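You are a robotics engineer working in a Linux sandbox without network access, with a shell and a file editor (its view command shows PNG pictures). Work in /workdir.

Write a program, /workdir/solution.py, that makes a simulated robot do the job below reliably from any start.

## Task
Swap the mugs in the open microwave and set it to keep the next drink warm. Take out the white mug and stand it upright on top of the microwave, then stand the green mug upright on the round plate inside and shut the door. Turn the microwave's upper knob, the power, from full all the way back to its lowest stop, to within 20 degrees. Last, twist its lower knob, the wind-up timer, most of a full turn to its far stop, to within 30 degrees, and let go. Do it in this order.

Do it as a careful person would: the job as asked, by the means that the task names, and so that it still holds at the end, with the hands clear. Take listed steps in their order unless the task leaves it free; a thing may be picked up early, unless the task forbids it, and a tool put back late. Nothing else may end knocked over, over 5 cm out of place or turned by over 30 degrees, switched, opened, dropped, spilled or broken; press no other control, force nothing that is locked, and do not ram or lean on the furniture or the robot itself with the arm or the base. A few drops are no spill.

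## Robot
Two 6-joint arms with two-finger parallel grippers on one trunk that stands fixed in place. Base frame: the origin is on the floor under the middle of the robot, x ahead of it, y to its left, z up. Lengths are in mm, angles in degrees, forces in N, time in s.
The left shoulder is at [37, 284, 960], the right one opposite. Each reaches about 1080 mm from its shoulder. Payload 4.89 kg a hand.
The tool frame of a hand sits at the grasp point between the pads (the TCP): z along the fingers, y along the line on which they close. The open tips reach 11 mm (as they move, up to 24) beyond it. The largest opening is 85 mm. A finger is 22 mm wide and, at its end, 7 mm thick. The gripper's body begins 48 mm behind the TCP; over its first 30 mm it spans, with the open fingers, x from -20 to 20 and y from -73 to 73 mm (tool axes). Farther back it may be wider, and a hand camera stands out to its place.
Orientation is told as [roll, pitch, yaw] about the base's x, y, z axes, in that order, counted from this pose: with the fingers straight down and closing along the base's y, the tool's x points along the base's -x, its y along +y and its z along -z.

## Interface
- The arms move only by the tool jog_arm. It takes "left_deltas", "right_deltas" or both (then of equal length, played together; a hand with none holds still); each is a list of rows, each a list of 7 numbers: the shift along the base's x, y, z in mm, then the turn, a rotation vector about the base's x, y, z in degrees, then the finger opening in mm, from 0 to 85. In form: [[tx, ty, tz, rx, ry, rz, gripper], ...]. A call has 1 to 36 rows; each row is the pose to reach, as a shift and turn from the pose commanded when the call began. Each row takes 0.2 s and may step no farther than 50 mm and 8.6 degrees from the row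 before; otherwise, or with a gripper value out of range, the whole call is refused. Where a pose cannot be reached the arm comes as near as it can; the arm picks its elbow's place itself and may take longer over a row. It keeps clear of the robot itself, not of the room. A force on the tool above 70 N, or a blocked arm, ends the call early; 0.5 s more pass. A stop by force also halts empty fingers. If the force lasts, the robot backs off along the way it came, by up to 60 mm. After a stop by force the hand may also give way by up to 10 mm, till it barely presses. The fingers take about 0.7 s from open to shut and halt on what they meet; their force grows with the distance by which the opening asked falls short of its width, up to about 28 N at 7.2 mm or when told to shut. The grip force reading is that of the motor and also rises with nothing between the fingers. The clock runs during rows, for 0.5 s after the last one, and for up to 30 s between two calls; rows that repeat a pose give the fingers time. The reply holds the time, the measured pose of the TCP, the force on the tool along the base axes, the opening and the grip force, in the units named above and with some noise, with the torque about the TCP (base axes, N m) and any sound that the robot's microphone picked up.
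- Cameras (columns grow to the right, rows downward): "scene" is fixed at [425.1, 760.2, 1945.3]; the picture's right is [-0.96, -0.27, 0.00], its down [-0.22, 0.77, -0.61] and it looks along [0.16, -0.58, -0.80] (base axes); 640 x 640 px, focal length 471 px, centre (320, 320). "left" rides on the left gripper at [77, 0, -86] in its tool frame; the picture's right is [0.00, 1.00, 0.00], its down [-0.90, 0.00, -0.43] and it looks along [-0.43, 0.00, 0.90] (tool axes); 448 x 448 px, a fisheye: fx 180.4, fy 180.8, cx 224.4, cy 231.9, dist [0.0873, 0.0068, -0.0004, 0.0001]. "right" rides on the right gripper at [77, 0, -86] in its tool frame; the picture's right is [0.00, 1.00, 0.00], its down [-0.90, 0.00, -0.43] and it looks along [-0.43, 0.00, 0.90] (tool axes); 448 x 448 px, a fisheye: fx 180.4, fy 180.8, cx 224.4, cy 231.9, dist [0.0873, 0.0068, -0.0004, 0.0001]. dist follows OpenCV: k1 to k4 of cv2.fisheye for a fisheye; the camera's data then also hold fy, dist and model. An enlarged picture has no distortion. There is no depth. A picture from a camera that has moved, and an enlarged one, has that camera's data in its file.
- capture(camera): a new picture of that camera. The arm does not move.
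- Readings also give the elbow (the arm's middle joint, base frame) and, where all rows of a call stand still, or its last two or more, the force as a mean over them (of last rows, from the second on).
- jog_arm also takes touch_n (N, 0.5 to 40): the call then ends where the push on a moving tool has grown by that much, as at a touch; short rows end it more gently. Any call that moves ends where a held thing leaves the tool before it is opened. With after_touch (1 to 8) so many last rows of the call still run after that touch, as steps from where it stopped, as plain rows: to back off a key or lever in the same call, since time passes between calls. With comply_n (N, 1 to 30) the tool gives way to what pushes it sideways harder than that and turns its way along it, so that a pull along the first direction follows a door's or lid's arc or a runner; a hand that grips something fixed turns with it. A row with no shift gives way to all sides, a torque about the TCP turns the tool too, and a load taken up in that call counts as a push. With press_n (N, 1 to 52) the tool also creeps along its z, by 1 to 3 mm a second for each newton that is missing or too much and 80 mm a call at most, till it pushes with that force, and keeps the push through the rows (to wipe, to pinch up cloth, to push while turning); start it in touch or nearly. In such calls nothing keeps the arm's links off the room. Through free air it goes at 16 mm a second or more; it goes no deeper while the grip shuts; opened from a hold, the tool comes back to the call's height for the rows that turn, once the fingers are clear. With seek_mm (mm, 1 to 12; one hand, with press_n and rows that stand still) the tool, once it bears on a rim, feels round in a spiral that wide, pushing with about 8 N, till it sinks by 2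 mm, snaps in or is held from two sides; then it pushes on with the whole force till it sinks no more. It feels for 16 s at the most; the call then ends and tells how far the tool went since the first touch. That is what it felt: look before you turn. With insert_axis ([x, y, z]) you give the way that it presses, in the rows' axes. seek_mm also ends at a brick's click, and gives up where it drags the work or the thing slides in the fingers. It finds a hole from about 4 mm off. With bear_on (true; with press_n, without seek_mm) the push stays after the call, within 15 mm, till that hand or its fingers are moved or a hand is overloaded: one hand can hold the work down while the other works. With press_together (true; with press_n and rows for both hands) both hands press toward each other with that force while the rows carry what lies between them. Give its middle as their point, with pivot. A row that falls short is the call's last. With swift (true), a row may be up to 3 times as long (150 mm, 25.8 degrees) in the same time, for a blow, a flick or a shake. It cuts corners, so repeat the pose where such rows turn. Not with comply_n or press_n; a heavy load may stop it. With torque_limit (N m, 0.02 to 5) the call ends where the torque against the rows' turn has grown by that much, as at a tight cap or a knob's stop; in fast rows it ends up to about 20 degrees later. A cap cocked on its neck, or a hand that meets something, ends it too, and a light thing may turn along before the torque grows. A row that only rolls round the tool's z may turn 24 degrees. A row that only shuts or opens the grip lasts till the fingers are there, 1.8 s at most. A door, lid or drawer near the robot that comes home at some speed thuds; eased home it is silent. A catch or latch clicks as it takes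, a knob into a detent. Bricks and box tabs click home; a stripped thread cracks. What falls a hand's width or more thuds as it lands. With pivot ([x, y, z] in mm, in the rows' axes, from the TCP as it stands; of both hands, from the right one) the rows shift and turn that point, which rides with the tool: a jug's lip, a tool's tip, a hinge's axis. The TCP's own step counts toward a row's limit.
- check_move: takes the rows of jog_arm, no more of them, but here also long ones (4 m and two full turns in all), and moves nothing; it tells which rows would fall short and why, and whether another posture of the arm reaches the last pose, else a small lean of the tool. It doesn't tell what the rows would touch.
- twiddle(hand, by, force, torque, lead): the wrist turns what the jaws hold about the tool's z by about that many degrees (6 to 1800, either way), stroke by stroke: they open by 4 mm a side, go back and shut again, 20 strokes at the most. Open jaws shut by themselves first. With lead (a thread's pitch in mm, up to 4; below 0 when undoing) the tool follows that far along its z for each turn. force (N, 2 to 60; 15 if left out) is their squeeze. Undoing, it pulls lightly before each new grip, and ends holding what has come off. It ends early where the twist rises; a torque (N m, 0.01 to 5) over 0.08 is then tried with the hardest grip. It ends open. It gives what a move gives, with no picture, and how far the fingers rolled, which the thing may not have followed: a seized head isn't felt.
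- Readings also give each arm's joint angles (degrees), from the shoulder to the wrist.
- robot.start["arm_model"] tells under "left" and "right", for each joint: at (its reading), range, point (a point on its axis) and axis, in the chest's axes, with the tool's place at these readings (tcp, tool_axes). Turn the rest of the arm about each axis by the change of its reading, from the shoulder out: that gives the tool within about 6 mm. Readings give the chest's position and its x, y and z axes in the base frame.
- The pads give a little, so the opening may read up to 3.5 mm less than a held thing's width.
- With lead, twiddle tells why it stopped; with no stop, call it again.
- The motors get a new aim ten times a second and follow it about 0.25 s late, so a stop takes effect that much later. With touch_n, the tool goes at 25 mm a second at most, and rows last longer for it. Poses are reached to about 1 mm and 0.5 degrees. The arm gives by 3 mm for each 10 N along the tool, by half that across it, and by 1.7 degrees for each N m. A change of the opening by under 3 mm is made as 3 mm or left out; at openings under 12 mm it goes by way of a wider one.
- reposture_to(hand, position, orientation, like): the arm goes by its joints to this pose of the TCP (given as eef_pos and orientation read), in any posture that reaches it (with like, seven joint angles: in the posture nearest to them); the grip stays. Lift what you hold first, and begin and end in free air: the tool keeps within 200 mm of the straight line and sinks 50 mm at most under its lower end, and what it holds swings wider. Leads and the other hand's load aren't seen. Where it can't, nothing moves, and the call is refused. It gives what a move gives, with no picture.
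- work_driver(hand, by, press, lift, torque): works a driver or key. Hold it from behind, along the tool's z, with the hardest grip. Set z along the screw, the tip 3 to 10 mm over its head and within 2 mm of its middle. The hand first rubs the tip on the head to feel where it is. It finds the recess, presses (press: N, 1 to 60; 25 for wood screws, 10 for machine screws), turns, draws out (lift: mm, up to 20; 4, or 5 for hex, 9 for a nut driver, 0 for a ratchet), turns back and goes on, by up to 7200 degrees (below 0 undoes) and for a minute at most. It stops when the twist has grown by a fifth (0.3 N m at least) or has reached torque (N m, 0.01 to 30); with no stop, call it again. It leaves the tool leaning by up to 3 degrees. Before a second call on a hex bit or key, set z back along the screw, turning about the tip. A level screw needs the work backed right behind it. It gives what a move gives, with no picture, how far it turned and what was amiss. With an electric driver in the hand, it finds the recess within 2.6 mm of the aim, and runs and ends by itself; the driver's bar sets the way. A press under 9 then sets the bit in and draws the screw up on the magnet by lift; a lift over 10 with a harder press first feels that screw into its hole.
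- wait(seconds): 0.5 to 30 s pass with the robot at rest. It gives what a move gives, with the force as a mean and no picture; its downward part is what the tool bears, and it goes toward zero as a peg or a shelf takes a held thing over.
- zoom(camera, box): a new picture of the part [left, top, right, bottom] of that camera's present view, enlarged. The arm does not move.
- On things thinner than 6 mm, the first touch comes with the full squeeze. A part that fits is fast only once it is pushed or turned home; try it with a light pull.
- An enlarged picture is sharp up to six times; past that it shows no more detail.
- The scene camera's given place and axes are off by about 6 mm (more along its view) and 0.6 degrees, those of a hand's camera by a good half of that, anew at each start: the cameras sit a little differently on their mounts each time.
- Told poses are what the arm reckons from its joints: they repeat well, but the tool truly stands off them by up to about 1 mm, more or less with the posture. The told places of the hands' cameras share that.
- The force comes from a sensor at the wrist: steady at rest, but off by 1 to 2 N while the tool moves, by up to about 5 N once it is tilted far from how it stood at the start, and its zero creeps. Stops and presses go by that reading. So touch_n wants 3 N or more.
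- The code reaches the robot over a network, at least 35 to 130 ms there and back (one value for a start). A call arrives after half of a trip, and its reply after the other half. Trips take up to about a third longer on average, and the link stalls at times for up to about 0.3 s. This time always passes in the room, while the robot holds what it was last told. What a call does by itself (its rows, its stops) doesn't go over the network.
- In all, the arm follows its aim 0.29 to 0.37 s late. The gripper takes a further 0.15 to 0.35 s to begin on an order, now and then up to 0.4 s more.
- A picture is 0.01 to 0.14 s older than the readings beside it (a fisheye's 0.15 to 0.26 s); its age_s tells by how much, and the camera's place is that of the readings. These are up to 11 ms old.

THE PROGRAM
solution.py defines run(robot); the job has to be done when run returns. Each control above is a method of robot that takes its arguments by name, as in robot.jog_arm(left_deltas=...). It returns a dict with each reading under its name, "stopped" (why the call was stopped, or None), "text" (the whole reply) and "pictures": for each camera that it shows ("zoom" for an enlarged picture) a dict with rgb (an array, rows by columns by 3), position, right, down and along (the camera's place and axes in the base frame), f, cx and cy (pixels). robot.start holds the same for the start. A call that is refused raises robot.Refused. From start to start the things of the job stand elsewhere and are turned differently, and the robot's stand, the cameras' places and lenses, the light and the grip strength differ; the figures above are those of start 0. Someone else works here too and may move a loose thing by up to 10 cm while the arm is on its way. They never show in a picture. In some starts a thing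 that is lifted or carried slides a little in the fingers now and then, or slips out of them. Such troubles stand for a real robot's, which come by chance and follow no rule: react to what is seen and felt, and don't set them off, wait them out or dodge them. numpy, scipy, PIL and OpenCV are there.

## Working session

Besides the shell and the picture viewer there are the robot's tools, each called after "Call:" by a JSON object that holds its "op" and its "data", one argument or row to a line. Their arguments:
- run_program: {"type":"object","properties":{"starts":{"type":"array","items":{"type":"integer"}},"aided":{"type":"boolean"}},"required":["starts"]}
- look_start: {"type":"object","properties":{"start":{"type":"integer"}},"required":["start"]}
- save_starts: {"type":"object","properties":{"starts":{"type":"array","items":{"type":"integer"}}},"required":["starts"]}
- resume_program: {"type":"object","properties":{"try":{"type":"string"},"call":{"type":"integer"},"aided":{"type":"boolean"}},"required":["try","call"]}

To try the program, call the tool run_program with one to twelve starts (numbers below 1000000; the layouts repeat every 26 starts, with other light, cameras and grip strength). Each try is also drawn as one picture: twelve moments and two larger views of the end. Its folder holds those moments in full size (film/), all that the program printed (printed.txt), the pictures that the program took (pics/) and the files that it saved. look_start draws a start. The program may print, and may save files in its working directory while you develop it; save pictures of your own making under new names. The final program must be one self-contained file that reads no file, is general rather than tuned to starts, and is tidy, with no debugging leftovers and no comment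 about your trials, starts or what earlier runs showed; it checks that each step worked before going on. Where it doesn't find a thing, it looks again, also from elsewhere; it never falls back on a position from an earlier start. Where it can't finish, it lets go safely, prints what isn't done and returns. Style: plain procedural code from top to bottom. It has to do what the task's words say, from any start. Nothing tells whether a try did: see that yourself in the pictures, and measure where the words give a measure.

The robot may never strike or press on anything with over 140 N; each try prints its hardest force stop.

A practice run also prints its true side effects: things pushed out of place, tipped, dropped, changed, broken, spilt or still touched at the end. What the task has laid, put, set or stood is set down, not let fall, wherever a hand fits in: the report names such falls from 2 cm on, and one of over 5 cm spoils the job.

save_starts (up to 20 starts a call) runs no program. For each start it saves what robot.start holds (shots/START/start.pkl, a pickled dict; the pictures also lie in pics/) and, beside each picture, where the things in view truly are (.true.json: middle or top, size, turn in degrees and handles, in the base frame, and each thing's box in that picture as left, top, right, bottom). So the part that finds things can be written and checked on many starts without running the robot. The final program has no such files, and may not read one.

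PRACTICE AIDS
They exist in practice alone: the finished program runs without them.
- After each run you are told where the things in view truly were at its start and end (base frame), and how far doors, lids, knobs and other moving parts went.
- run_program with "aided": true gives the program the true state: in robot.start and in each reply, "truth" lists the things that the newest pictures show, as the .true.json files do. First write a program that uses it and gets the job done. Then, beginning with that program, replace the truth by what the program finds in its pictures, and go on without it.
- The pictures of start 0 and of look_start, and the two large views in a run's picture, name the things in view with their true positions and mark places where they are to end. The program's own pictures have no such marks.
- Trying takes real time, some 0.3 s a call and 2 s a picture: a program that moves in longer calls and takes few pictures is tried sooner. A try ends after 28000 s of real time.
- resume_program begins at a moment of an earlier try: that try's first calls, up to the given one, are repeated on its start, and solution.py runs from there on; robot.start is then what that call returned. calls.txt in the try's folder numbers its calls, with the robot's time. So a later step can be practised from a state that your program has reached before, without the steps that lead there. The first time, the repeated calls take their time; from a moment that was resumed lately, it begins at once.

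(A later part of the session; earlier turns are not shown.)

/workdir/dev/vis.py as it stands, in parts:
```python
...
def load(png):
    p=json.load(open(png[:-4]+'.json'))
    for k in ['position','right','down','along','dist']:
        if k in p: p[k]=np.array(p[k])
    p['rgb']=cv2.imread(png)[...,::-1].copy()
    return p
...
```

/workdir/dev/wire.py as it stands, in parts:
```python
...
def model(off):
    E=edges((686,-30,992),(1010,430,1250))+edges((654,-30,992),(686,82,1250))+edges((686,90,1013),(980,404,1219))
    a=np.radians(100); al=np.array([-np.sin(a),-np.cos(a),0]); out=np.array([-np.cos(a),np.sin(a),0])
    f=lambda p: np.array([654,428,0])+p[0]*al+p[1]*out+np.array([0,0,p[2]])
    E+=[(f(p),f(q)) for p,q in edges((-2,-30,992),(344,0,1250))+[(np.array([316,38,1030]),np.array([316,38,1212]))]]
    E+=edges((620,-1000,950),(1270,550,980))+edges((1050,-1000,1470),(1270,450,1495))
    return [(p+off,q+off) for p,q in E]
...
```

```bash
cd /workdir && cat src/30_move.py src/40_see.py src/50_job.py dev/log.py dev/aided.py dev/build.py
```

```text
# ---------------------------------------------------------------- moving

class Trouble(Exception):
    """The job cannot go on."""


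def measured(job, hand):
    """The place and the axes of the tool, as last read."""
    turn = Rotation.from_euler("xyz", job["reading"][hand + "_orientation"], degrees=True)
    return np.array(job["reading"][hand + "_eef_pos"]), turn.as_matrix() * [-1, 1, -1]


def jog(robot, job, hand, poses, **limits):
    """Take the hand through the poses, one row each. Returns whether it arrived at the last."""
    for first in range(0, len(poses), 36):
        part = poses[first:first + 36]
        position, axes = measured(job, hand)
        turns = Rotation.from_matrix(tool_axes(part) @ axes.T).as_rotvec(degrees=True)
        rows = np.c_[part[:, :3] - position, turns, np.full(len(part), job["opening"][hand])]
        job["reading"] = robot.jog_arm(**{hand + "_deltas": rows.tolist()}, **limits)
        position, axes = measured(job, hand)
        passed = densify(np.vstack([job["pose"][hand], part]), 2)
        miss = np.linalg.norm(passed[:, :3] - position, axis=1) + 100 * np.linalg.norm(tool_axes(passed) - axes, axis=(1, 2))
        if job["reading"]["stopped"] or miss[-1] > 15:
            job["pose"][hand] = np.r_[position, passed[miss.argmin(), 3:]]
            return False
        job["pose"][hand] = part[-1]
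    return True


def glide(robot, job, hand, stops, pace=38.0, **limits):
    """Move in straight lines from stop to stop, easing in and out of each. The pace is the longest row."""
    stops = densify(np.vstack([job["pose"][hand], stops]), 22 * pace)
    batch = np.empty((0, 6))
    for a, b in zip(stops, stops[1:]):
        share = np.linspace(0, 1, int(1.5 * step_size(b - a) / pace) + 3)[1:, None]
        rows = a + (b - a) * share**2 * (3 - 2 * share)
        if len(batch) + len(rows) > 36:
            if not jog(robot, job, hand, batch, **limits):
                return False
            batch = batch[:0]
        batch = np.vstack([batch, rows])
    return jog(robot, job, hand, batch, **limits)


def set_fingers(robot, job, hand, opening):
    """Open or shut the fingers where the hand is. Returns the width that they reach."""
    job["opening"][hand] = float(opening)
    job["reading"] = robot.jog_arm(**{hand + "_deltas": [[0, 0, 0, 0, 0, 0, float(opening)]] * 5})
    return job["reading"][hand + "_gripper_width"]


def leave(robot, job, hand):
    """Bring the empty hand out of a tight place."""
    if clearance(job, hand, job["pose"][hand][None], opening=job["opening"][hand])[0] < 22:
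        jog(robot, job, hand, way_out(job, hand, job["pose"][hand], opening=job["opening"][hand])[0][1:])


def travel(robot, job, hand, goals):
    """Take the empty hand, by a free route, to the first of the poses that it can get to."""
    for goal in np.resize(goals, (4, 6)):
        leave(robot, job, hand)
        route = free_route(job, hand, job["pose"][hand], goal, opening=job["opening"][hand])
        if route is not None and glide(robot, job, hand, route[1:]):
            return
    raise Trouble(f"the {hand} arm cannot get where it is needed")


def park(robot, job, hand):
    """Lift the hand away to its own side."""
    pose = np.r_[job["base"][hand] + [290, 130 * SIDE[hand], 490], 25 * SIDE[hand], 70, 0]
    if step_size(pose - job["pose"][hand]) > 1:
        travel(robot, job, hand, pose)


def take_turn(robot, job, hand, opening=OPEN):
    """Get the other arm out of the way and this hand's fingers ready."""
    park(robot, job, OTHER[hand])
    if job["opening"][hand] != opening:
        leave(robot, job, hand)
        set_fingers(robot, job, hand, opening)
# ---------------------------------------------------------------- seeing

def in_camera(job, view, points):
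    """Points in the camera's frame, with the correction found for its mount."""
    mount = job["mounts"].get(view["hand"], np.zeros(6))
    local = (points - view["position"]) @ np.array([view["right"], view["down"], view["along"]]).T
    return (local - mount[:3]) @ Rotation.from_rotvec(mount[3:], degrees=True).as_matrix()


def project(job, view, points):
    x, y, z = np.moveaxis(in_camera(job, view, points), -1, 0)
    if view.get("model") == "fisheye":
        radius = np.hypot(x, y) + 1e-9
        angle = np.minimum(np.arctan2(radius, z), 1.6)
        scale = angle * np.polyval([*view["dist"][::-1], 1], angle**2) / radius
    else:
        scale = 1 / np.maximum(z, 1.0)
    return np.stack([view["cx"] + view["f"] * x * scale, view["cy"] + view.get("fy", view["f"]) * y * scale], -1)


def look(robot, job, hand):
    job["reading"] = robot.wait(seconds=0.5)
    return {**robot.capture(camera=hand)["pictures"][hand], "hand": hand}


def enlarge(robot, job, view, target, span):
    """A closer picture of what lies within span mm around the target, from where the view was taken."""
    middle = project(job, view, target)
    half = np.clip(view["f"] * np.arctan2(span, np.linalg.norm(target - view["position"])), 38, 150)
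    middle = np.clip(middle, half + 1, len(view["rgb"]) - half - 1)
    box = [int(value) for value in np.r_[middle - half, middle + half]]
    return {**robot.zoom(camera=view["hand"], box=box)["pictures"]["zoom"], "hand": view["hand"]}


def look_from(robot, job, hand, target, *wish):
    poses = vantages(job, hand, target, *wish)
    if not len(poses):
        raise Trouble(f"the {hand} arm has no room to take a look")
    travel(robot, job, hand, poses)
    return look(robot, job, hand)
# ---------------------------------------------------------------- the steps

def find_oven(robot, job):
    """Find the lit opening from above, then measure it from close by with the hand that will reach in."""
    for hand in SIDE:
        lookout = np.r_[job["base"][hand] + [310, -90 * SIDE[hand], 500], -10 * SIDE[hand], 55, 0]
        glide(robot, job, hand, np.array([np.r_[job["pose"][hand][:2], lookout[2], job["pose"][hand][3:]], lookout]))
    job["oven"] = rough_oven(job, [look(robot, job, hand) for hand in SIDE])
    job["hand"] = "left" if job["oven"][1] > 50 else "right"
    calibrate(robot, job, job["hand"])


def calibrate(robot, job, hand):
    """Fit the oven's place and the mount of this hand's camera to views from several sides."""
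    take_turn(robot, job, hand)
    for yaw, pitch, roll in ((20, 35, 55), (-10, 35, -55), (5, 25, 0)):
        opening = from_oven(job, [0, 0, 140])
        view = look_from(robot, job, hand, opening, 300, yaw, pitch, roll)
        job["oven views"].append(view)
        keep('oven_zoom', enlarge(robot, job, view, opening, 230))
    fit_oven(job, hand)


def find_white(robot, job):
    hand, middle = job["hand"], from_oven(job, PLATE + 45 * UP)
    take_turn(robot, job, hand)
    views = [enlarge(robot, job, look_from(robot, job, hand, middle, 380, yaw, 28), middle, 160) for yaw in (-10, 20)]
    job["mugs"]["white"] = find_mug(job, views, "white")


def find_green(robot, job):
    hand, middle = "right", from_oven(job, [170, -520, 0])
    take_turn(robot, job, hand)
    views = [look_from(robot, job, hand, middle, 480, yaw, 55) for yaw in (35, -5)]
    job["clutter"] = survey(job, views)
    keep('counter_zoom', enlarge(robot, job, views[1], middle, 300))
    mug = find_mug(job, views, "green")
    close = [enlarge(robot, job, views[1], mug[:3] + 45 * UP, 110)]
    job["mugs"]["green"] = mug
    close.append(enlarge(robot, job, look_from(robot, job, hand, mug[:3] + 45 * UP, 330, 25, 65), mug[:3] + 45 * UP, 110))
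    job["mugs"]["green"] = find_mug(job, close, "green")


def see_again(robot, job, hand, name):
    """Look from here at a mug that should stand at its known place. Returns how far off it is, or None."""
    mug = job["mugs"][name]
    view = enlarge(robot, job, look(robot, job, hand), mug[:3] + 45 * UP, 100)
    seen = find_mug(job, [view], name)
    if seen is None:
        return None
    job["mugs"][name] = seen
    return seen[:3] - mug[:3]


def holding(job, hand):
    return 72 < job["reading"][hand + "_gripper_width"] < 82


def move_mug(robot, job, name, plan):
    """Carry out a plan. Returns whether the mug was then seen standing where it was meant to."""
    hand = plan["hand"]
    if hand not in job["mounts"]:
        calibrate(robot, job, hand)
    take_turn(robot, job, hand)
    travel(robot, job, hand, plan["reach"][0])
    shift = see_again(robot, job, hand, name)
    say(job, hand, f"at reach {name} {plan['hold']} {shift}")
    if shift is None or np.linalg.norm(shift) > 4:
        return False
    shift = np.r_[shift, 0, 0, 0]
    arrived = jog(robot, job, hand, plan["reach"] + shift, touch_n=6)
    keep('hold', look(robot, job, hand))
    say(job, hand, "at hold")
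    if not arrived:
        return False
    set_fingers(robot, job, hand, 0)
    say(job, hand, "gripped")
    if not holding(job, hand):
        set_fingers(robot, job, hand, OPEN)
        return False
    jog(robot, job, hand, densify(np.vstack([job["pose"][hand], plan["lift"] + shift]), 6)[1:])
    keep('lifted', look(robot, job, hand))
    say(job, hand, "lifted")
    if holding(job, hand):
        glide(robot, job, hand, plan["carry"], 24)
        keep('carried', look(robot, job, hand))
        say(job, hand, "carried")
    if not holding(job, hand):
        set_fingers(robot, job, hand, OPEN)
        return False
    if jog(robot, job, hand, plan["lower"], touch_n=4.5):
        say(job, hand, "lowered")
        jog(robot, job, hand, job["pose"][hand] - np.arange(1.5, 16, 1.5)[:, None] * np.r_[UP, 0, 0, 0], touch_n=4)
    say(job, hand, f"touched {job['pose'][hand][2] - plan['hold'][2] - plan['placed'][2]:.1f}")
    set_fingers(robot, job, hand, OPEN)
    pose = job["pose"][hand]
    job["mugs"][name] = np.r_[pose[:2] + heading(pose[3])[:2] * plan["hold"][3], plan["placed"][2:]]
    leave(robot, job, hand)
    shift = see_again(robot, job, hand, name)
    say(job, hand, f"left it {shift}")
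    return shift is not None


def bring(robot, job, name, find, make_plan, height):
    """Move a mug, in as many steps as it takes, until it stands at that height above the counter."""
    known = False
    for _ in range(8):
        if not known:
            find(robot, job)
        if abs(to_oven(job, job["mugs"][name][:3])[2] - height) < 10:
            return
        plan = make_plan(job, job["hand"])
        known = plan is not None and move_mug(robot, job, name, plan)
    raise Trouble(f"the {name} mug could not be brought to its place")


def take_out_white(robot, job):
    bring(robot, job, "white", find_white, plan_white, TOP)


def put_in_green(robot, job):
    bring(robot, job, "green", find_green, plan_green, PLATE[2])


def swing_door(robot, job):
    """Push the door until it is ajar. Where the left shoulder is in its way, that arm tucks back and the right goes on."""
    for hand in SIDE:
        arc, angle = plan_swing(job, hand)
        if arc is not None:
            if hand == "left":
                take_turn(robot, job, hand, 0)
            else:
                travel(robot, job, "left", np.r_[job["base"]["left"] + [-130, -150, 500], -90, 90, 0])
                set_fingers(robot, job, hand, 0)
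            travel(robot, job, hand, arc[0])
            if not jog(robot, job, hand, densify(arc, 12)[1:], touch_n=15):
                raise Trouble("something stops the door")
            say(job, hand, f"swung {angle}")
            job["door"] = angle
            glide(robot, job, hand, job["pose"][hand] + np.r_[8 * heading(job["oven"][3] + 180 - angle) + 55 * UP, 0, 0, 0], 20)
        if job["door"] <= AJAR:
            return
    raise Trouble("neither arm can swing the door")


def shut_door(robot, job):
    swing_door(robot, job)
    hand, (before, shut, past) = plan_latch(job)
    take_turn(robot, job, hand, 0)
    travel(robot, job, hand, before)
    inward = heading(job["oven"][3])
    for force in (12, 25, 40):
        glide(robot, job, hand, past, 6, touch_n=force)
        say(job, hand, f"latch {(shut[:3] - job['pose'][hand][:3]) @ inward:.1f}")
        glide(robot, job, hand, shut - np.r_[28 * inward, 0, 0, 0], 12)
        glide(robot, job, hand, past, 5, touch_n=3.5)
        gap = (shut[:3] - job["pose"][hand][:3]) @ inward
        say(job, hand, f"feel {gap:.1f}")
        glide(robot, job, hand, shut - np.r_[28 * inward, 0, 0, 0], 12)
        if gap < 11:
            job["door"] = 0.0
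            return
    raise Trouble("the door does not latch")


def read_knob(robot, job, hand, knob):
    """The angle of a knob's pointer, clockwise from straight up."""
    target = from_oven(job, knob)
    return pointer_angle(job, enlarge(robot, job, look_from(robot, job, hand, target, 200, 0, 14), target, 50), knob)


def turn_knob(robot, job, knob, stop):
    """Turn a knob by its blade, in strokes, until it meets its stop and points there."""
    hand = knob_hand(job)
    take_turn(robot, job, hand)
    angle = read_knob(robot, job, hand, knob)
    way = np.sign(stop - angle)
    set_fingers(robot, job, hand, 26)
    travel(robot, job, hand, knob_poses(job, knob, -22, 0.0))
    for stroke in range(3):
        roll = way * ((way * angle + 150) % 180 - 150) if stroke else wrap(2 * angle) / 2
        glide(robot, job, hand, knob_poses(job, knob, -8, [job["pose"][hand][5], roll]))
        glide(robot, job, hand, knob_poses(job, knob, 14, roll), 5, touch_n=4)
        say(job, hand, f"knob touch {to_oven(job, job['pose'][hand][:3]) - knob}")
        glide(robot, job, hand, job["pose"][hand] - np.r_[2 * heading(job["oven"][3]), 0, 0, 0], 5)
        set_fingers(robot, job, hand, 0)
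        left = abs(stop - angle)
        turns = np.r_[np.arange(7, left - 25, 7), np.arange(max(left - 25, 2), left + 12, 2.5)]
        turns = turns[turns <= 150 - way * roll]
        free = jog(robot, job, hand, job["pose"][hand] + way * turns[:, None] * np.eye(6)[5], torque_limit=0.25)
        angle += job["pose"][hand][5] - roll
        say(job, hand, f"stroke {angle}")
        set_fingers(robot, job, hand, 26)
        if not free:
            break
    glide(robot, job, hand, knob_poses(job, knob, [-8, -22], [job["pose"][hand][5], 0.0])[0], 10)
    glide(robot, job, hand, knob_poses(job, knob, -22, 0.0))
    set_fingers(robot, job, hand, OPEN)
    print("pointer", read_knob(robot, job, hand, knob))


def turn_power_down(robot, job):
    turn_knob(robot, job, POWER_KNOB, 0.0)


def wind_timer(robot, job):
    turn_knob(robot, job, TIMER_KNOB, 300.0)


def run(robot):
    start = robot.start
    job = {"reading": start, "door": DOOR_OPEN, "mugs": {}, "mounts": {}, "oven views": [],
           "clutter": np.array([[(-20, -1400, 0), (600, -277, 100)]], np.float32),
           "base": {hand: np.add(start["chest position"], start["arm_model"][hand]["point"][0]) for hand in SIDE},
           "pose": {hand: np.r_[start[hand + "_eef_pos"], start[hand + "_orientation"][2], 90, 0] for hand in SIDE},
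           "opening": dict.fromkeys(SIDE, OPEN)}
    begin(robot, job)
    for step in (find_oven, take_out_white, put_in_green, shut_door, turn_power_down, wind_timer):
        step(robot, job)
    for hand in SIDE:
        park(robot, job, hand)
import pickle
DEV={'n':0,'truth':[],'kept':[]}
def say(job,hand,tag):
    r=job['reading']
    extra=[l[:70] for l in r['text'].split('\n') if not l.startswith(('time','left_','right_','chest','head','left joints','right joints','stopped'))]
    print(f"{r['time']:.0f}s",hand,tag,np.round(to_oven(job,np.array(r[hand+'_eef_pos'])),1),'F',r[hand+'_contact_force'],'w',r[hand+'_gripper_width'],(r['stopped'] or '')[:90],extra or '')
def keep(tag,view):
    view['tag'].append(tag); return view
def begin(robot,job):
    np.set_printoptions(precision=1,suppress=True,linewidth=200)
    DEV['job']=job
    if 'truth' in robot.start: DEV['start_truth']=robot.start['truth']
    for nm in ('capture','zoom'):
        def wrapit(f):
            def g(**kw):
                r=f(**kw)
                for k,p in r['pictures'].items():
                    import traceback
                    p['tag']=[fr.name for fr in traceback.extract_stack()[4:-1]]; p['truth']=r.get('truth'); p['hand']=kw['camera']; p['n']=DEV['n']; p['pose']=job['pose'].get(kw['camera']); p['oven']=job.get('oven'); p['mugs']=dict(job['mugs']); p['door']=job['door']; p['mounts']=dict(job['mounts']); DEV['n']+=1
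                    DEV['kept'].append(p)
                return r
            return g
        setattr(robot,nm,wrapit(getattr(robot,nm)))
    jog_arm=robot.jog_arm
    def j(**kw):
        r=jog_arm(**kw)
        bad=[l for l in r['text'].split('\n') if 'leant' in l or 'thud' in l or 'short' in l]
        if bad or (r['stopped'] and 'touch_n' not in kw and 'torque_limit' not in kw): print('!!',r['time'],bad,r['stopped'])
        return r
    robot.jog_arm=j
_run=run
def run(robot):
    try: _run(robot)
    finally: pickle.dump(DEV['kept'],open('views.pkl','wb'))
def true_oven():
    top=[t for t in DEV['start_truth'] if t['name']=='microwave top'][0]['top']
    return np.r_[np.array(top)+[-162,47,-270],0.]
def rough_oven(job,views): return true_oven()+np.r_[np.random.normal(size=3)*6,np.random.normal()]
def fit_oven(job,hand): job['oven']=true_oven(); job['mounts'][hand]=np.zeros(6)
def true_mugs(job,views):
    out={}
    for v in views:
        for t in v['truth']:
            if t['name']=='mug':
                a=np.radians(t['yaw']); b=np.r_[np.array(t['centre'])-[19.5*np.cos(a),19.5*np.sin(a),45],t['yaw']]; l=to_oven(job,b[:3])
                k='red' if l[2]<20 and (t['yaw']==-110 or l[1]<-660) else 'green' if l[2]<20 else 'white' if l[2]>200 or not DEV.get('out') else 'green'
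                if l[2]>260: DEV['out']=True
                out[k]=b
                if t['tilt']: print('tilt',t)
    return out
def find_mug(job,views,name): return true_mugs(job,views).get(name)
def survey(job,views):
    r=to_oven(job,true_mugs(job,views)['red'][:3])
    return np.array([[r+(-60,-80,0),r+(45,45,100)],[(40,-900,0),(130,-815,100)]],np.float32)
def pointer_angle(job,view,knob):
    return [t['now'] for t in view['truth'] if ('power' if knob is POWER_KNOB else 'timer') in t['name']][0]
import sys,glob
parts=[open(f).read().strip('\n') for f in sorted(glob.glob('/workdir/src/*.py'))+sys.argv[1:]]
open('/workdir/solution.py','w').write('\n\n\n'.join(parts)+'\n')
```

```bash
cd /workdir && ls runs/013_start0 runs/013_start0/pics | head -80 && cat runs/013_start0/printed.txt | cut -c1-260 && cat runs/013_start0/calls.txt | cut -c1-220
```

```text
runs/013_start0:
calls.txt
film
film.png
pics
printed.txt
solution.py
views.pkl

runs/013_start0/pics:
000_left.json
000_left.png
000_right.json
000_right.png
000_scene.json
000_scene.png
005_left.json
005_left.png
007_right.json
007_right.png
015_left.json
015_left.png
016_zoom.json
016_zoom.png
020_left.json
020_left.png
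021_zoom.json
021_zoom.png
025_left.json
025_left.png
026_zoom.json
026_zoom.png
029_left.json
029_left.png
030_zoom.json
030_zoom.png
034_left.json
034_left.png
035_zoom.json
035_zoom.png
039_left.json
039_left.png
040_zoom.json
040_zoom.png
044_left.json
044_left.png
049_left.json
049_left.png
054_left.json
054_left.png
061_left.json
061_left.png
062_zoom.json
062_zoom.png
068_right.json
068_right.png
071_right.json
071_right.png
072_zoom.json
072_zoom.png
073_zoom.json
073_zoom.png
077_right.json
077_right.png
078_zoom.json
078_zoom.png
082_right.json
082_right.png
083_zoom.json
083_zoom.png
087_right.json
087_right.png
088_zoom.json
088_zoom.png
092_right.json
092_right.png
093_zoom.json
093_zoom.png
097_right.json
097_right.png
46s left at reach white [16. 25. 62.  1.] [0. 0. 0.] [ 57.1 -18.6 129.7] F [0.6, 2.2, 0.9] w 85.2  
51s left at hold [118.1  -4.5 114.4] F [0.4, 1.3, 1.0] w 85.2  
54s left gripped [118.   -4.6 114.6] F [-0.3, 1.4, 0.7] w 78.3  
61s left lifted [ 17.4 -18.  142.5] F [0.6, 2.1, -1.4] w 77.7  
72s left carried [ 66.9 -51.5 365. ] F [0.7, 1.8, -1.3] w 77.7  
74s left touched 27.3 [ 72.2 -51.  359.3] F [1.2, 1.6, -1.7] w 77.7 stopped in row 3 (left hand): the force on the tool changed by as much as was asked; the c 
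79s left left it [-2.5 -1.2  0. ] [ 37.9 -58.3 397.4] F [0.6, 1.8, 1.2] w 85.2  
126s right at reach green [80. 70. 70.  1.] [0. 0. 0.] [ 142.3 -553.3  128. ] F [0.3, 0.9, 1.2] w 85.2  
131s right at hold [ 143.3 -550.3   69.8] F [0.6, 0.6, 1.7] w 85.2  
133s right gripped [ 143.4 -550.4   69.9] F [-0.1, 1.4, 1.5] w 79.2  
136s right lifted [ 144.2 -546.5   98.2] F [0.7, 0.5, -4.2] w 79.2  
141s right carried [  20.9 -418.4  101.4] F [0.1, 0.1, -3.9] w 79.2  
143s right lowered [  19.3 -421.1   75.6] F [0.0, 0.0, -3.9] w 79.2  
145s right touched 0.0 [  19.5 -420.6   70. ] F [0.0, 0.3, -2.2] w 79.2 stopped in row 7 (right hand): the force on the tool changed by as much as was asked; the  
151s right left it [-1.   0.8  0. ] [  17.1 -423.3  128.4] F [-0.3, 0.4, 0.0] w 85.2  
!! 166.9 ["left hand out of reach, approached as far as the arm can: row 2 (row 2: the arm would meet the robot's body; short by 13.0 mm and 1.0 degrees)"] None
!! 167.8 ["left hand out of reach, approached as far as the arm can: row 1 (row 1: the arm would meet the robot's body; short by 12.0 mm and 1.0 degrees)"] None
!! 168.8 ["left hand out of reach, approached as far as the arm can: row 1 (row 1: the arm would meet the robot's body; short by 12.0 mm and 1.0 degrees)"] None
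!! 169.7 ["left hand out of reach, approached as far as the arm can: row 1 (row 1: the arm would meet the robot's body; short by 12.0 mm and 1.0 degrees)"] None
Traceback (most recent call last):
  File "solution.py", line 886, in run
    try: _run(robot)
         ~~~~^^^^^^^
  File "solution.py", line 849, in run
    step(robot, job)
    ~~~~^^^^^^^^^^^^
  File "solution.py", line 752, in put_in_green
    bring(robot, job, "green", find_green, plan_green, PLATE[2])
    ~~~~~^^^^^^^^^^^^^^^^^^^^^^^^^^^^^^^^^^^^^^^^^^^^^^^^^^^^^^^
  File "solution.py", line 743, in bring
    known = plan is not None and move_mug(robot, job, name, plan)
                                 ~~~~~~~~^^^^^^^^^^^^^^^^^^^^^^^^
  File "solution.py", line 695, in move_mug
    travel(robot, job, hand, plan["reach"][0])
    ~~~~~~^^^^^^^^^^^^^^^^^^^^^^^^^^^^^^^^^^^^
  File "solution.py", line 571, in travel
    raise Trouble(f"the {hand} arm cannot get where it is needed")
<run_path>.Trouble: the left arm cannot get where it is needed
1 3.1 s jog_arm
2 6.6 s jog_arm
3 7.7 s wait
4 7.8 s capture
5 8.9 s wait
6 9.0 s capture
7 10.4 s jog_arm
8 13.9 s jog_arm
9 15.3 s jog_arm
10 19.4 s jog_arm
11 20.5 s wait
12 20.6 s capture
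13 20.7 s zoom
14 27.6 s jog_arm
15 28.8 s wait
16 28.8 s capture
17 28.9 s zoom
18 33.7 s jog_arm
19 34.8 s wait
20 34.9 s capture
21 35.0 s zoom
22 36.5 s jog_arm
23 37.6 s wait
24 37.7 s capture
25 37.8 s zoom
26 39.8 s jog_arm
27 40.9 s wait
28 41.0 s capture
29 41.1 s zoom
30 45.4 s jog_arm
31 46.5 s wait
32 46.6 s capture
33 46.7 s zoom
34 50.3 s jog_arm
35 51.4 s wait
36 51.4 s capture
37 53.6 s jog_arm
38 59.7 s jog_arm
39 60.8 s wait
40 60.9 s capture
41 68.2 s jog_arm
42 71.3 s jog_arm
43 72.4 s wait
44 72.5 s capture
45 74.1 s jog_arm
46 76.2 s jog_arm
47 78.2 s jog_arm
48 79.3 s wait
49 79.4 s capture
50 79.5 s zoom
51 84.6 s jog_arm
52 88.8 s jog_arm
53 89.8 s wait
54 89.9 s capture
55 92.9 s jog_arm
56 94.0 s wait
57 94.1 s capture
58 94.2 s zoom
59 94.3 s zoom
60 96.8 s jog_arm
61 97.9 s wait
62 98.0 s capture
63 98.1 s zoom
64 104.4 s jog_arm
65 105.5 s wait
66 105.6 s capture
67 105.7 s zoom
68 112.2 s jog_arm
69 113.3 s wait
70 113.4 s capture
71 113.5 s zoom
72 117.3 s jog_arm
73 118.4 s wait
74 118.5 s capture
75 118.5 s zoom
76 125.2 s jog_arm
77 126.3 s wait
78 126.4 s capture
79 126.5 s zoom
80 129.8 s jog_arm
81 130.9 s wait
82 131.0 s capture
83 133.2 s jog_arm
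84 135.3 s jog_arm
85 136.4 s wait
86 136.5 s capture
87 140.2 s jog_arm
88 141.3 s wait
89 141.4 s capture
90 143.4 s jog_arm
91 145.3 s jog_arm
92 147.4 s jog_arm
93 149.7 s jog_arm
94 150.7 s wait
95 150.8 s capture
96 150.9 s zoom
97 158.1 s jog_arm
98 165.8 s jog_arm
99 166.9 s jog_arm
100 167.8 s jog_arm
101 168.8 s jog_arm
102 169.7 s jog_arm
```

```bash
cd /workdir && cat dev/base.py dev/plantest.py dev/truth.py dev/vis.py dev/mont.py; python -c "
import pickle
s=pickle.load(open('shots/0/start.pkl','rb'))
print(s.keys()); print(s['text']); print(s['arm_model'])"
```

```text
import numpy as np, cv2, pickle
from scipy.spatial.transform import Rotation as Rot
DOWN = np.diag([-1.0, 1.0, -1.0])
def rot_of(r, hand): return Rot.from_euler('xyz', r[hand+'_orientation'], degrees=True).as_matrix() @ DOWN
def aim(yaw, pitch, roll=0.0):
    """tool pointing at azimuth yaw, pitch below the horizon; roll 0: camera under/behind, 180: camera on top"""
    return Rot.from_euler('z', yaw, degrees=True).as_matrix() @ Rot.from_euler('y', pitch-90, degrees=True).as_matrix() @ DOWN @ Rot.from_euler('z', roll, degrees=True).as_matrix()
def ik(hand, p, R, flip):
    m = np.array([1, 1 if hand=='left' else -1, 1.0])
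    p = np.asarray(p)*m; z = R[:,2]*m; x = R[:,0]*m
    c = p - 242*z - [60,420,960]
    r = np.hypot(c[0], c[1])
    if r < 140: return None
    az = np.arctan2(c[1], c[0]) + np.arcsin(134/r)
    u = np.array([np.cos(az), np.sin(az), 0]); n = np.array([np.sin(az), -np.cos(az), 0])
    q6 = np.arccos(np.clip(z@n,-1,1)) * (-1 if flip else 1)
    d = (z - n*np.cos(q6))/np.sin(q6)
    th = np.arctan2(-d@u, -d[2])
    w = u*np.cos(th) - np.array([0,0,1])*np.sin(th)
    a, b = c@u - 100*np.cos(th), c[2] + 100*np.sin(th)
    k = (a*a+b*b-425**2-392**2)/(2*425*392)
    if abs(k)>1: return None
    q4 = np.arccos(k); q2 = np.arctan2(a,b) - np.arctan2(392*np.sin(q4), 425+392*np.cos(q4))
    q5 = (np.degrees(q2+q4-th)+76.5)%360-76.5
    q7 = np.arctan2(np.cross(-w,x)@(-z), -w@x)
    return np.array([-np.degrees(az), np.degrees(q2), 0, np.degrees(q4), q5, np.degrees(q6), np.degrees(q7)])
S = {}
def go(robot, hand, p, R, grip=85, step=40, **kw):
    r = S['r']
    p0 = np.array(r[hand+'_eef_pos']); R0 = rot_of(r, hand)
    dp = np.asarray(p,float)-p0; dr = Rot.from_matrix(R@R0.T).as_rotvec(degrees=True)
    n = int(max(1, np.ceil(np.linalg.norm(dp)/step), np.ceil(np.linalg.norm(dr)/8)))
    rows = [[*(dp*k/n), *(dr*k/n), grip] for k in range(1,n+1)]
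    rows = [[float(v) for v in row] for row in rows]
    S['r'] = r = robot.jog_arm(**{hand+'_deltas':rows}, **kw)
    print(hand, 'to', np.round(p), '->', r[hand+'_eef_pos'], r[hand+'_joint angles'], 'stop', r['stopped'], 'F', r[hand+'_contact_force'], 'M', r[hand+'_moment'], 'w', r[hand+'_gripper_width'], 't', r['time'], list(r.get('pictures',{})))
    return r
def repost(robot, hand, p, R, flip):
    q = ik(hand, p, R, flip)
    print('ik', q)
    e = Rot.from_matrix(R@DOWN).as_euler('xyz', degrees=True)
    S['r'] = r = robot.reposture_to(hand=hand, position=[float(v) for v in p], orientation=[float(v) for v in e], like=[float(v) for v in q])
    print(r['text'])
    return r
import sys,time; sys.path.insert(0,'/workdir/dev')
from truth import truth
for f in ['10_model','20_plan']: exec(open(f'/workdir/src/{f}.py').read())
def mkjob(i):
    T=truth(i); O=T['O']
    return {'oven':np.r_[O,0.],'door':100.,'base':{'left':np.array([60,420,960.]),'right':np.array([60,-420,960.])},
      'clutter':np.array([[(95,-740,0),(185,-625,100)],[(40,-900,0),(130,-815,100)]],np.float32),'mugs':{'white':T['white'],'green':T['green']}}
def desc(job,plan,name):
    if plan is None: return 'NONE'
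    h=plan['hand']; others={k:v for k,v in job['mugs'].items() if k!=name}
    c1=clearance(job,h,plan['reach']).min(); c2=clearance(job,h,np.r_[plan['lift'][-1:],plan['lift'][2:],densify(plan['carry'],6)],mugs=others,load=plan['load']).min(); c3=clearance(job,h,plan['lower'],mugs=others,load=plan['load']).min()
    return f"{h[0]} hold{plan['hold'].astype(int)} h{wrap(job['mugs'][name][3]-plan['hold'][0]):.0f} c{c1:.0f}/{c2:.0f}/{c3:.0f} n{len(plan['reach'])}/{len(plan['carry'])} ->{np.round(to_oven(job,plan['placed'][:3])).astype(int)}{wrap(plan['placed'][3]):.0f}"
def sim(job,name,tag):
    hand='left' if job['oven'][1]>100 else 'right'
    out=[]; t=time.time(); ok=False
    print(tag,name,job['oven'][:2],np.round(to_oven(job,job['mugs'][name][:3]))[:2],round(job['mugs'][name][3]),end=' ')
    for k in range(3):
        plan=(plan_white if name=='white' else plan_green)(job,hand)
        out.append(desc(job,plan,name))
        if plan is None: break
        job['mugs'][name]=plan['placed']
        if abs(to_oven(job,plan['placed'][:3])[2]-(TOP if name=='white' else PLATE[2]))<5: ok=True; break
    print('OK' if ok else 'FAIL',' | '.join(out),f'{time.time()-t:.1f}s',flush=True)
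if __name__=='__main__':
    for i in map(int,sys.argv[1:]):
        job=mkjob(i); sim(job,'white',i); job['mugs']['white'][:3]=job['oven'][:3]+[160,-47,270]; sim(job,'green',i)
import json, numpy as np
def truth(i):
    T={}
    for c in ['scene','left','right']:
        for th in json.load(open(f'/workdir/shots/{i%26}/pics/000_{c}.true.json'))['things']:
            T.setdefault((th['name'],tuple(th.get('centre',th.get('top')))),th)
    out={}
    for th in T.values():
        if th['name']=='microwave top': out['O']=np.array(th['top'])+[686-848,47,-270]
    for th in T.values():
        if th['name']=='mug':
            a=np.radians(th['yaw']); b=np.array(th['centre'])-[19.5*np.cos(a),19.5*np.sin(a),45]
            k='white' if b[2]>1000 else 'red' if abs(b[1]-out['O'][1]+667)<8 and th['yaw']==-110 else 'green'
            out[k]=np.r_[b,th['yaw']]
    return out
import numpy as np, cv2, pickle, json
def project(pic, P):
    d = np.asarray(P,float) - pic['position']
    x, y, z = d@pic['right'], d@pic['down'], d@pic['along']
    if pic.get('model')=='fisheye':
        r = np.hypot(x,y)+1e-9; t = np.arctan2(r,z); k = pic['dist']; t2=t*t
        s = t*(1+t2*(k[0]+t2*(k[1]+t2*(k[2]+t2*k[3]))))/r
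    else:
        s = 1/np.maximum(z,1e-3)
    return np.stack([pic['cx']+pic['f']*x*s, pic['cy']+pic.get('fy',pic['f'])*y*s],-1)
def ray(pic, uv):
    uv=np.asarray(uv,float)
    x=(uv[...,0]-pic['cx'])/pic['f']; y=(uv[...,1]-pic['cy'])/pic.get('fy',pic['f'])
    if pic.get('model')=='fisheye':
        rd=np.hypot(x,y)+1e-12; ts=np.linspace(0,1.7,400); k=pic['dist']; t2=ts*ts
        t=np.interp(rd,ts*(1+t2*(k[0]+t2*(k[1]+t2*(k[2]+t2*k[3])))),ts)
        x,y,z=x/rd*np.sin(t),y/rd*np.sin(t),np.cos(t)
    else: z=np.ones_like(x)
    d=x[...,None]*pic['right']+y[...,None]*pic['down']+z[...,None]*pic['along']
    return d/np.linalg.norm(d,axis=-1,keepdims=True)
def load(png):
    p=json.load(open(png[:-4]+'.json'))
    for k in ['position','right','down','along','dist']:
        if k in p: p[k]=np.array(p[k])
    p['rgb']=cv2.imread(png)[...,::-1].copy()
    return p
def rect(pic, origin, U, V, ur, vr, s=2, grid=20, gamma=1.0):
    us=np.arange(ur[0],ur[1],np.sign(ur[1]-ur[0])/s); vs=np.arange(vr[0],vr[1],np.sign(vr[1]-vr[0])/s)
    P=np.array(origin,float)+us[None,:,None]*np.array(U)+vs[:,None,None]*np.array(V)
    uv=project(pic,P).astype(np.float32)
    im=cv2.remap(pic['rgb'],uv[...,0],uv[...,1],cv2.INTER_CUBIC)[...,::-1].copy()
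    im=(255*(im/255.)**gamma).astype(np.uint8)
    if grid:
        o=im.copy()
        for u in range(int(np.ceil(min(ur)/grid)*grid),max(ur),grid):
            c=int(abs(u-ur[0])*s); cv2.line(o,(c,0),(c,im.shape[0]),(255,255,0),1); cv2.putText(im,str(u),(c+1,10),0,0.33,(0,255,0),1);cv2.putText(o,str(u),(c+1,10),0,0.33,(0,255,0),1)
        for v in range(int(np.ceil(min(vr)/grid)*grid),max(vr),grid):
            c=int(abs(v-vr[0])*s); cv2.line(o,(0,c),(im.shape[1],c),(255,255,0),1); cv2.putText(im,str(v),(1,c-1),0,0.33,(0,255,0),1);cv2.putText(o,str(v),(1,c-1),0,0.33,(0,255,0),1)
        im=cv2.addWeighted(im,0.75,o,0.25,0)
    return im
def tri(obs):
    A=np.zeros((3,3)); b=np.zeros(3)
    for pic,uv in obs:
        d=ray(pic,uv); M=np.eye(3)-np.outer(d,d); A+=M; b+=M@pic['position']
    X=np.linalg.solve(A,b)
    return X,[np.round(project(p,X)-uv,1) for p,uv in obs]
import sys, cv2, numpy as np
def mont(paths, out, cols, size=None):
    ims=[cv2.imread(p) for p in paths]
    if size: ims=[cv2.resize(i,(size,size),interpolation=cv2.INTER_AREA) for i in ims]
    for im,p in zip(ims,paths): cv2.putText(im,p[-28:],(3,14),cv2.FONT_HERSHEY_SIMPLEX,0.45,(0,255,255),1)
    while len(ims)%cols: ims.append(np.zeros_like(ims[0]))
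    cv2.imwrite(out,np.vstack([np.hstack(ims[i:i+cols]) for i in range(0,len(ims),cols)]))
if __name__=='__main__':
    mont(sys.argv[4:],sys.argv[1],int(sys.argv[2]),int(sys.argv[3]) or None)
dict_keys(['stopped', 'text', 'time', 'left_eef_pos', 'left_orientation', 'left_contact_force', 'left_moment', 'left_gripper_width', 'left_grasp_force', 'left_joint angles', 'left_elbow', 'right_eef_pos', 'right_orientation', 'right_contact_force', 'right_moment', 'right_gripper_width', 'right_grasp_force', 'right_joint angles', 'right_elbow', 'chest position', 'chest axes', 'pictures', 'arm_model'])
time: 0.0
left_eef_pos: [303.6, 242.2, 1450.5]
left_orientation: [0.0, 0.1, -0.1]
left_contact_force: [0.0, 0.0, 0.0]
left_moment: [0.0, 0.0, 0.0]
left_gripper_width: 85.2
left_grasp_force: 0.0
left_joint angles: [9.7, -8.9, 0.0, 46.0, 37.0, 90.0, 9.6]
left_elbow: [-5.9, 423.9, 1379.9]
right_eef_pos: [375.6, -97.3, 1425.0]
right_orientation: [0.0, 0.0, 0.0]
right_contact_force: [0.0, 0.0, 0.0]
right_moment: [0.0, 0.0, 0.0]
right_gripper_width: 85.2
right_grasp_force: 0.1
right_joint angles: [28.4, 8.6, 0.0, 34.3, 43.0, 90.0, 28.4]
right_elbow: [113.1, -383.8, 1380.2]
chest position: [0.1, 0.0, 960.0]
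chest axes: [[1.0, -0.0004, 0.0], [0.0004, 1.0, 0.0], [0.0, 0.0, 1.0]]
{'left': {'at': [9.74, -8.9, 0.0, 45.96, 36.95, 89.99, 9.64], 'range': [[-170.0, 170.0], [-95.0, 112.0], [0.0, 0.0], [2.0, 164.0], [-66.0, 273.0], [-170.0, 170.0], [-175.0, 175.0]], 'point': [[60.0, 420.0, 0.0], [36.7, 284.0, 0.0], [36.7, 284.0, 0.0], [-6.0, 424.2, 419.9], [226.9, 384.3, 732.7], [205.4, 259.1, 732.7], [303.7, 242.2, 632.5]], 'axis': [[0.0, 0.0, -1.0], [0.1692, 0.9856, 0.0], [0.0, 0.0, 0.0], [0.1692, 0.9856, 0.0], [-0.1692, -0.9856, 0.0], [0.9856, -0.1692, -0.0019], [0.0019, -0.0002, 1.0]], 'slides': [False, False, False, False, False, False, False], 'tcp': [303.5, 242.2, 490.5], 'tool_axes': [[-1.0, 0.0017, 0.0019], [0.0017, 1.0, 0.0002], [-0.0019, 0.0002, -1.0]]}, 'right': {'at': [28.38, 8.64, 0.0, 34.32, 42.98, 89.98, 28.4], 'range': [[-170.0, 170.0], [-95.0, 112.0], [0.0, 0.0], [2.0, 164.0], [-66.0, 273.0], [-170.0, 170.0], [-175.0, 175.0]], 'point': [[60.0, -420.0, 0.0], [-5.6, -298.6, 0.0], [-5.6, -298.6, 0.0], [112.9, -383.5, 420.2], [347.9, -256.5, 707.0], [287.6, -144.8, 707.0], [375.6, -97.2, 607.0]], 'axis': [[0.0, 0.0, 1.0], [-0.4753, 0.8798, 0.0], [0.0, 0.0, 0.0], [-0.4753, 0.8798, 0.0], [0.4753, -0.8798, 0.0], [-0.8798, -0.4753, -0.0002], [0.0, 0.0003, -1.0]], 'slides': [False, False, False, False, False, False, False], 'tcp': [375.6, -97.2, 465.0], 'tool_axes': [[-1.0, 0.0004, 0.0], [0.0004, 1.0, 0.0003], [0.0, 0.0003, -1.0]]}}
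```

View /workdir/runs/013_start0/film.png

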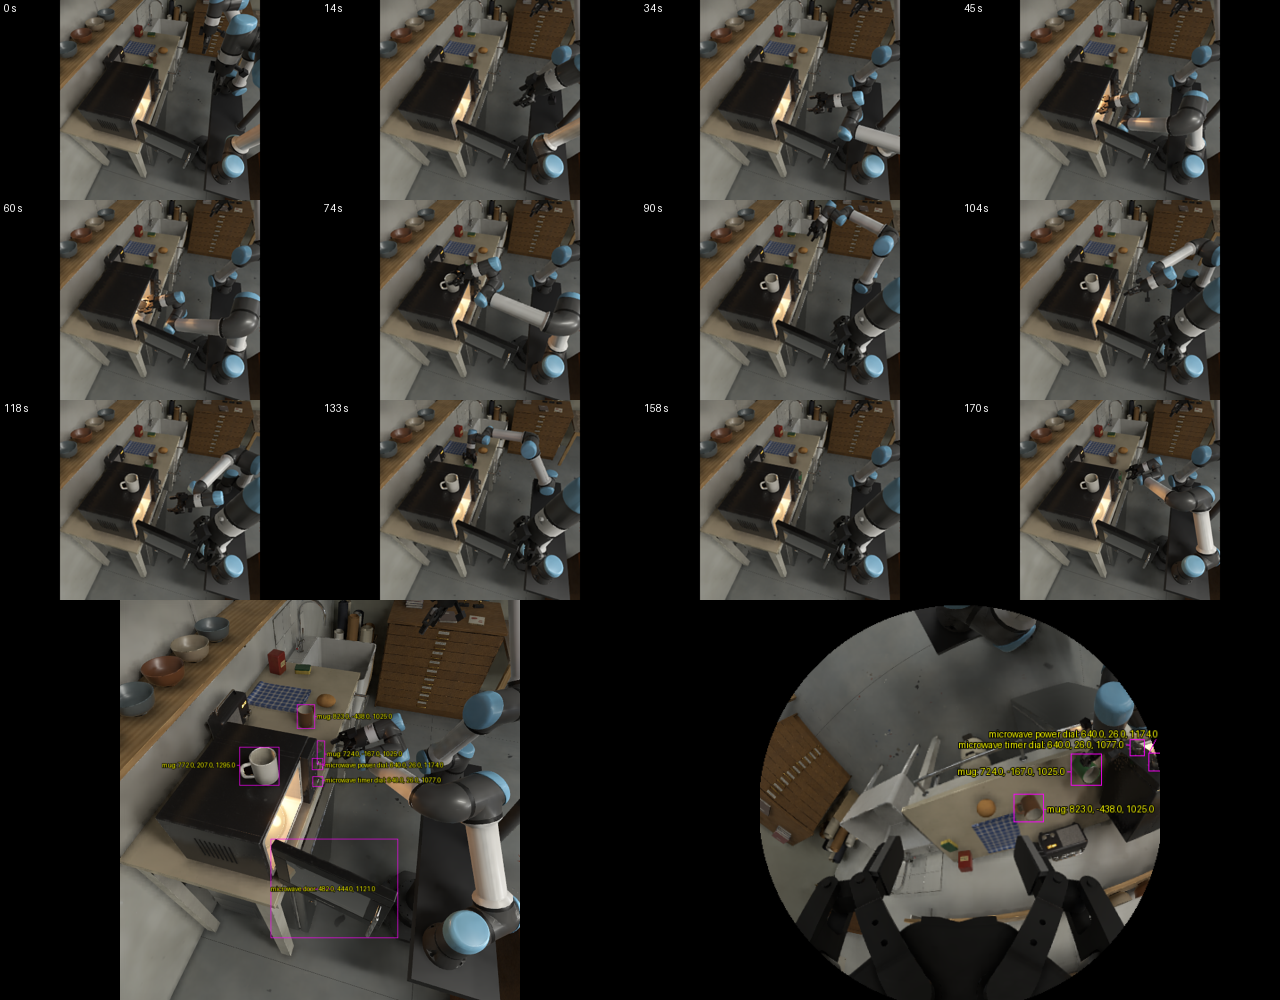

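```bash
cd /workdir && cat dev/x_common.py && cat > dev/x_self.py <<'EOF'
def run(robot):
    np.set_printoptions(precision=1,suppress=True,linewidth=200)
    print(robot.start['text'])
    r=robot.check_move(left_deltas=[[0,-20,0,0,0,0,85],[0,-20,-30,0,0,0,85],[0,0,50,0,0,0,85],[0,0,0,0,0,-15,85],[0,0,0,0,0,15,85],[0,0,0,0,10,0,85],[0,0,0,0,-10,0,85],[0,0,0,10,0,0,85],[0,0,0,-10,0,0,85]])
    print(r)
EOF
python dev/build.py dev/x_self.py; ls runs/013_start0/film
```

```text
def say(job,hand,tag):
    r=job['reading']
    extra=[l[:70] for l in r['text'].split('\n') if not l.startswith(('time','left_','right_','chest','head','left joints','right joints','stopped'))]
    print(tag,r['time'],r[hand+'_eef_pos'],'q',r[hand+'_joint angles'],'F',r[hand+'_contact_force'],'M',r[hand+'_moment'],'w',r[hand+'_gripper_width'],(r['stopped'] or '')[:90],extra)
def true_job(robot):
    s=robot.start
    top=[t for t in s['truth'] if t['name']=='microwave top'][0]['top']
    return {'oven':np.r_[np.array(top)+[-162,47,-270],0.],'door':100.,'base':{'left':np.array([60,420,960.]),'right':np.array([60,-420,960.])},
      'clutter':np.array([[(0,-900,0),(400,-300,100)]],np.float32),'mugs':{},'reading':s,'opening':{'left':85.,'right':85.},
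      'pose':{h:np.r_[s[h+'_eef_pos'],0,90,0] for h in SIDE}}
def now(robot,word,camera='scene'):
    return [(t['name'][10:],t.get('now')) for t in robot.capture(camera=camera)['truth'] if word in t['name']]
00_0s.png
01_14s.png
02_34s.png
03_45s.png
04_60s.png
05_74s.png
06_90s.png
07_104s.png
08_118s.png
09_133s.png
10_158s.png
11_170s.png
```

Call:
{"op": "resume_program", "data": {
  "try": "013_start0",
  "call": 102,
  "aided": true
}}

```text
start 0: the program ran to its end; ended at 170 s after 1 calls; force stops 0; side effects: none; picture: runs/014_start0/film.png
truly, at the start (base frame, mm): mug middle [821.0, 254.0, 1077.0], turned 36.0 degrees; microwave top top [848.0, 200.0, 1250.0], turned -90.0 degrees; mug middle [843.0, -288.0, 1025.0], turned 45.0 degrees; microwave door middle [482.0, 444.0, 1121.0], turned to 100.0 degrees (shut 0.0, open 100.0); microwave power dial middle [640.0, 26.0, 1174.0], turned to 180.0 degrees (shut 0.0, open 180.0); microwave timer dial middle [640.0, 26.0, 1077.0], turned to 0.0 degrees (shut 0.0, open 300.0)
truly, at the end (base frame, mm): mug middle [772.0, 207.0, 1295.0], turned 38.0 degrees; mug middle [724.0, -167.0, 1025.0], turned 15.0 degrees; microwave door middle [482.0, 444.0, 1121.0], turned to 100.0 degrees (shut 0.0, open 100.0); microwave power dial middle [640.0, 26.0, 1174.0], turned to 180.0 degrees (shut 0.0, open 180.0); microwave timer dial middle [640.0, 26.0, 1077.0], turned to 0.0 degrees (shut 0.0, open 300.0); mug middle [823.0, -438.0, 1025.0], turned -110.0 degrees
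truly, parts that move: microwave door turns from 0 (shut) to 100 (open) degrees: 100 at the start, 100 to 100 on the way, 100 at the end; microwave power dial turns from 0 (shut) to 180 (open) degrees: 180 at the start, 180 to 180 on the way, 180 at the end; microwave timer dial turns from 0 (shut) to 300 (open) degrees: 0 at the start, 0 to 0 on the way, 0 at the end; microwave turntable turns from 0 (shut) to 90 (open) degrees: -0 at the start, -1 to -0 on the way, -1 at the end; radio volume knob turns from 0 (shut) to 270 (open) degrees: 0 at the start, 0 to 0 on the way, 0 at the end; radio tuning knob turns from 0 (shut) to 270 (open) degrees: 0 at the start, 0 to 0 on the way, 0 at the end
-0.2, 1.2, 1.0]
left_moment: [-0.09, 0.12, -0.17]
left_gripper_width: 85.2
left_grasp_force: 0.0
left_joint angles: [51.0, 41.1, 0.0, 69.5, 143.7, 145.9, 51.7]
left_elbow: [230.0, 199.0, 1280.0]
left hand out of reach, approached as far as the arm can: row 1 (row 1: the arm would meet the robot's body; short by 12.0 mm and 1.0 degrees)
right_eef_pos: [350.1, -549.7, 1450.1]
right_orientation: [-0.1, -19.9, -24.5]
right_contact_force: [-0.9, -0.7, -0.9]
right_moment: [0.12, -0.16, 0.04]
right_gripper_width: 85.2
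right_grasp_force: 0.0
right_joint angles: [-58.6, -22.1, 0.0, 63.3, 57.9, 79.1, -32.4]
right_elbow: [-18.0, -280.0, 1354.0]
left joints allow a turn about the tool's z of: [0.0, 0.0]
chest position: [0.1, 0.0, 960.0]
chest axes: [[1.0, 0.0, 0.0], [0.0, 1.0, 0.0], [0.0, 0.0, 1.0]]
{'stopped': None, 'text': "left hand would fall short: row 1, 2, 3, 5, 6, 7, 8, 9 (row 1: the arm would meet the robot's body; short by 16.0 mm and 0.0 degrees; another posture of the arm reaches the last pose)", 'left hand would fall short': "row 1, 2, 3, 5, 6, 7, 8, 9 (row 1: the arm would meet the robot's body; short by 16.0 mm and 0.0 degrees; another posture of the arm reaches the last pose)", 'truth': [{'name': 'mug', 'centre': [772.0, 207.0, 1295.0], 'size': [117.0, 78.0, 90.0], 'yaw': 38.0, 'tilt': 0, 'foot_top_z': [1250.0, 1340.0], 'handles': [[812.0, 239.0, 1301.0]]}, {'name': 'microwave top', 'top': [848.0, 200.0, 1250.0], 'size': [440.0, 305.0], 'yaw': -90.0}, {'name': 'mug', 'centre': [724.0, -167.0, 1025.0], 'size': [117.0, 78.0, 90.0], 'yaw': 15.0, 'tilt': 0, 'foot_top_z': [980.0, 1070.0], 'handles': [[774.0, -154.0, 1031.0]]}, {'name': 'microwave door', 'centre': [482.0, 444.0, 1121.0], 'handles': [[349.0, 520.0, 1121.0]], 'moves': 'turns', 'axis': [0.0, 0.0, -1.0], 'pivot': [654.0, 428.0, 1115.0], 'now': 100.0, 'shut_open': [0.0, 100.0]}, {'name': 'microwave power dial', 'centre': [640.0, 26.0, 1174.0], 'handles': [[640.0, 26.0, 1174.0]], 'moves': 'turns', 'axis': [1.0, 0.0, 0.0], 'pivot': [654.0, 26.0, 1174.0], 'now': 180.0, 'shut_open': [0.0, 180.0]}, {'name': 'microwave timer dial', 'centre': [640.0, 26.0, 1077.0], 'handles': [[640.0, 26.0, 1077.0]], 'moves': 'turns', 'axis': [1.0, 0.0, 0.0], 'pivot': [654.0, 26.0, 1077.0], 'now': 0.0, 'shut_open': [0.0, 300.0]}, {'name': 'mug',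 'centre': [823.0, -438.0, 1025.0], 'size': [117.0, 78.0, 90.0], 'yaw': -110.0, 'tilt': 0, 'foot_top_z': [980.0, 1070.0], 'handles': [[806.0, -486.0, 1031.0]]}], 'pictures': {}}
```

```bash
cd /workdir && cat > dev/x_self.py <<'EOF'
import re,pickle
def fk(model,q):
    R=np.array(model['tool_axes'],float).T; p=np.array(model['tcp'],float)
    for j in range(6,-1,-1):
        ax=np.array(model['axis'][j]); 
        if not ax.any(): continue
        T=Rotation.from_rotvec(ax/np.linalg.norm(ax)*(q[j]-model['at'][j]),degrees=True).as_matrix()
        p=T@(p-model['point'][j])+model['point'][j]; R=T@R
    return p+[0,0,960],R
def run(robot):
    np.set_printoptions(precision=1,suppress=True,linewidth=200)
    s=robot.start; out=[]
    for hand in ('left','right'):
      m=s['arm_model'][hand]; q0=np.array(m['at']); p0,R0=fk(m,q0)
      for q6 in (12,30,60,90,110,125,135,145,155,166) if hand=='left' else (30,135,155):
        for q7 in (-150,-100,-50,0,50,100,150):
          for q5s in (np.linspace(70,268,34),np.linspace(60,-62,21)):
            qs=[q0+(np.array([q0[0],0,0,60,q5s[0],q6,q7])-q0)*k for k in (0.5,)]+[np.array([q0[0],0,0,60,q5,q6,q7]) for q5 in q5s]
            rows=[]
            for q in qs:
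                p,R=fk(m,q); rows.append([*(p-p0),*Rotation.from_matrix(R@R0.T).as_rotvec(degrees=True),85])
            try: r=robot.check_move(**{hand+'_deltas':np.array(rows).tolist()})
            except robot.Refused as e: print(e); continue
            t=r['text']; mm=re.search(r'row ([0-9, ]+)',t) if 'short' in t else None
            bad=[int(x) for x in mm.group(1).replace(',',' ').split()] if mm else []
            out.append((hand,np.array(qs),bad,t))
            print(hand,q6,q7,[round(qs[b-1][4]) for b in bad[:1]+bad[-1:]],t[t.find('('):][:70] if bad else '')
    pickle.dump(out,open('self.pkl','wb'))
EOF
python dev/build.py dev/x_self.py
```

```text
(no output)
```

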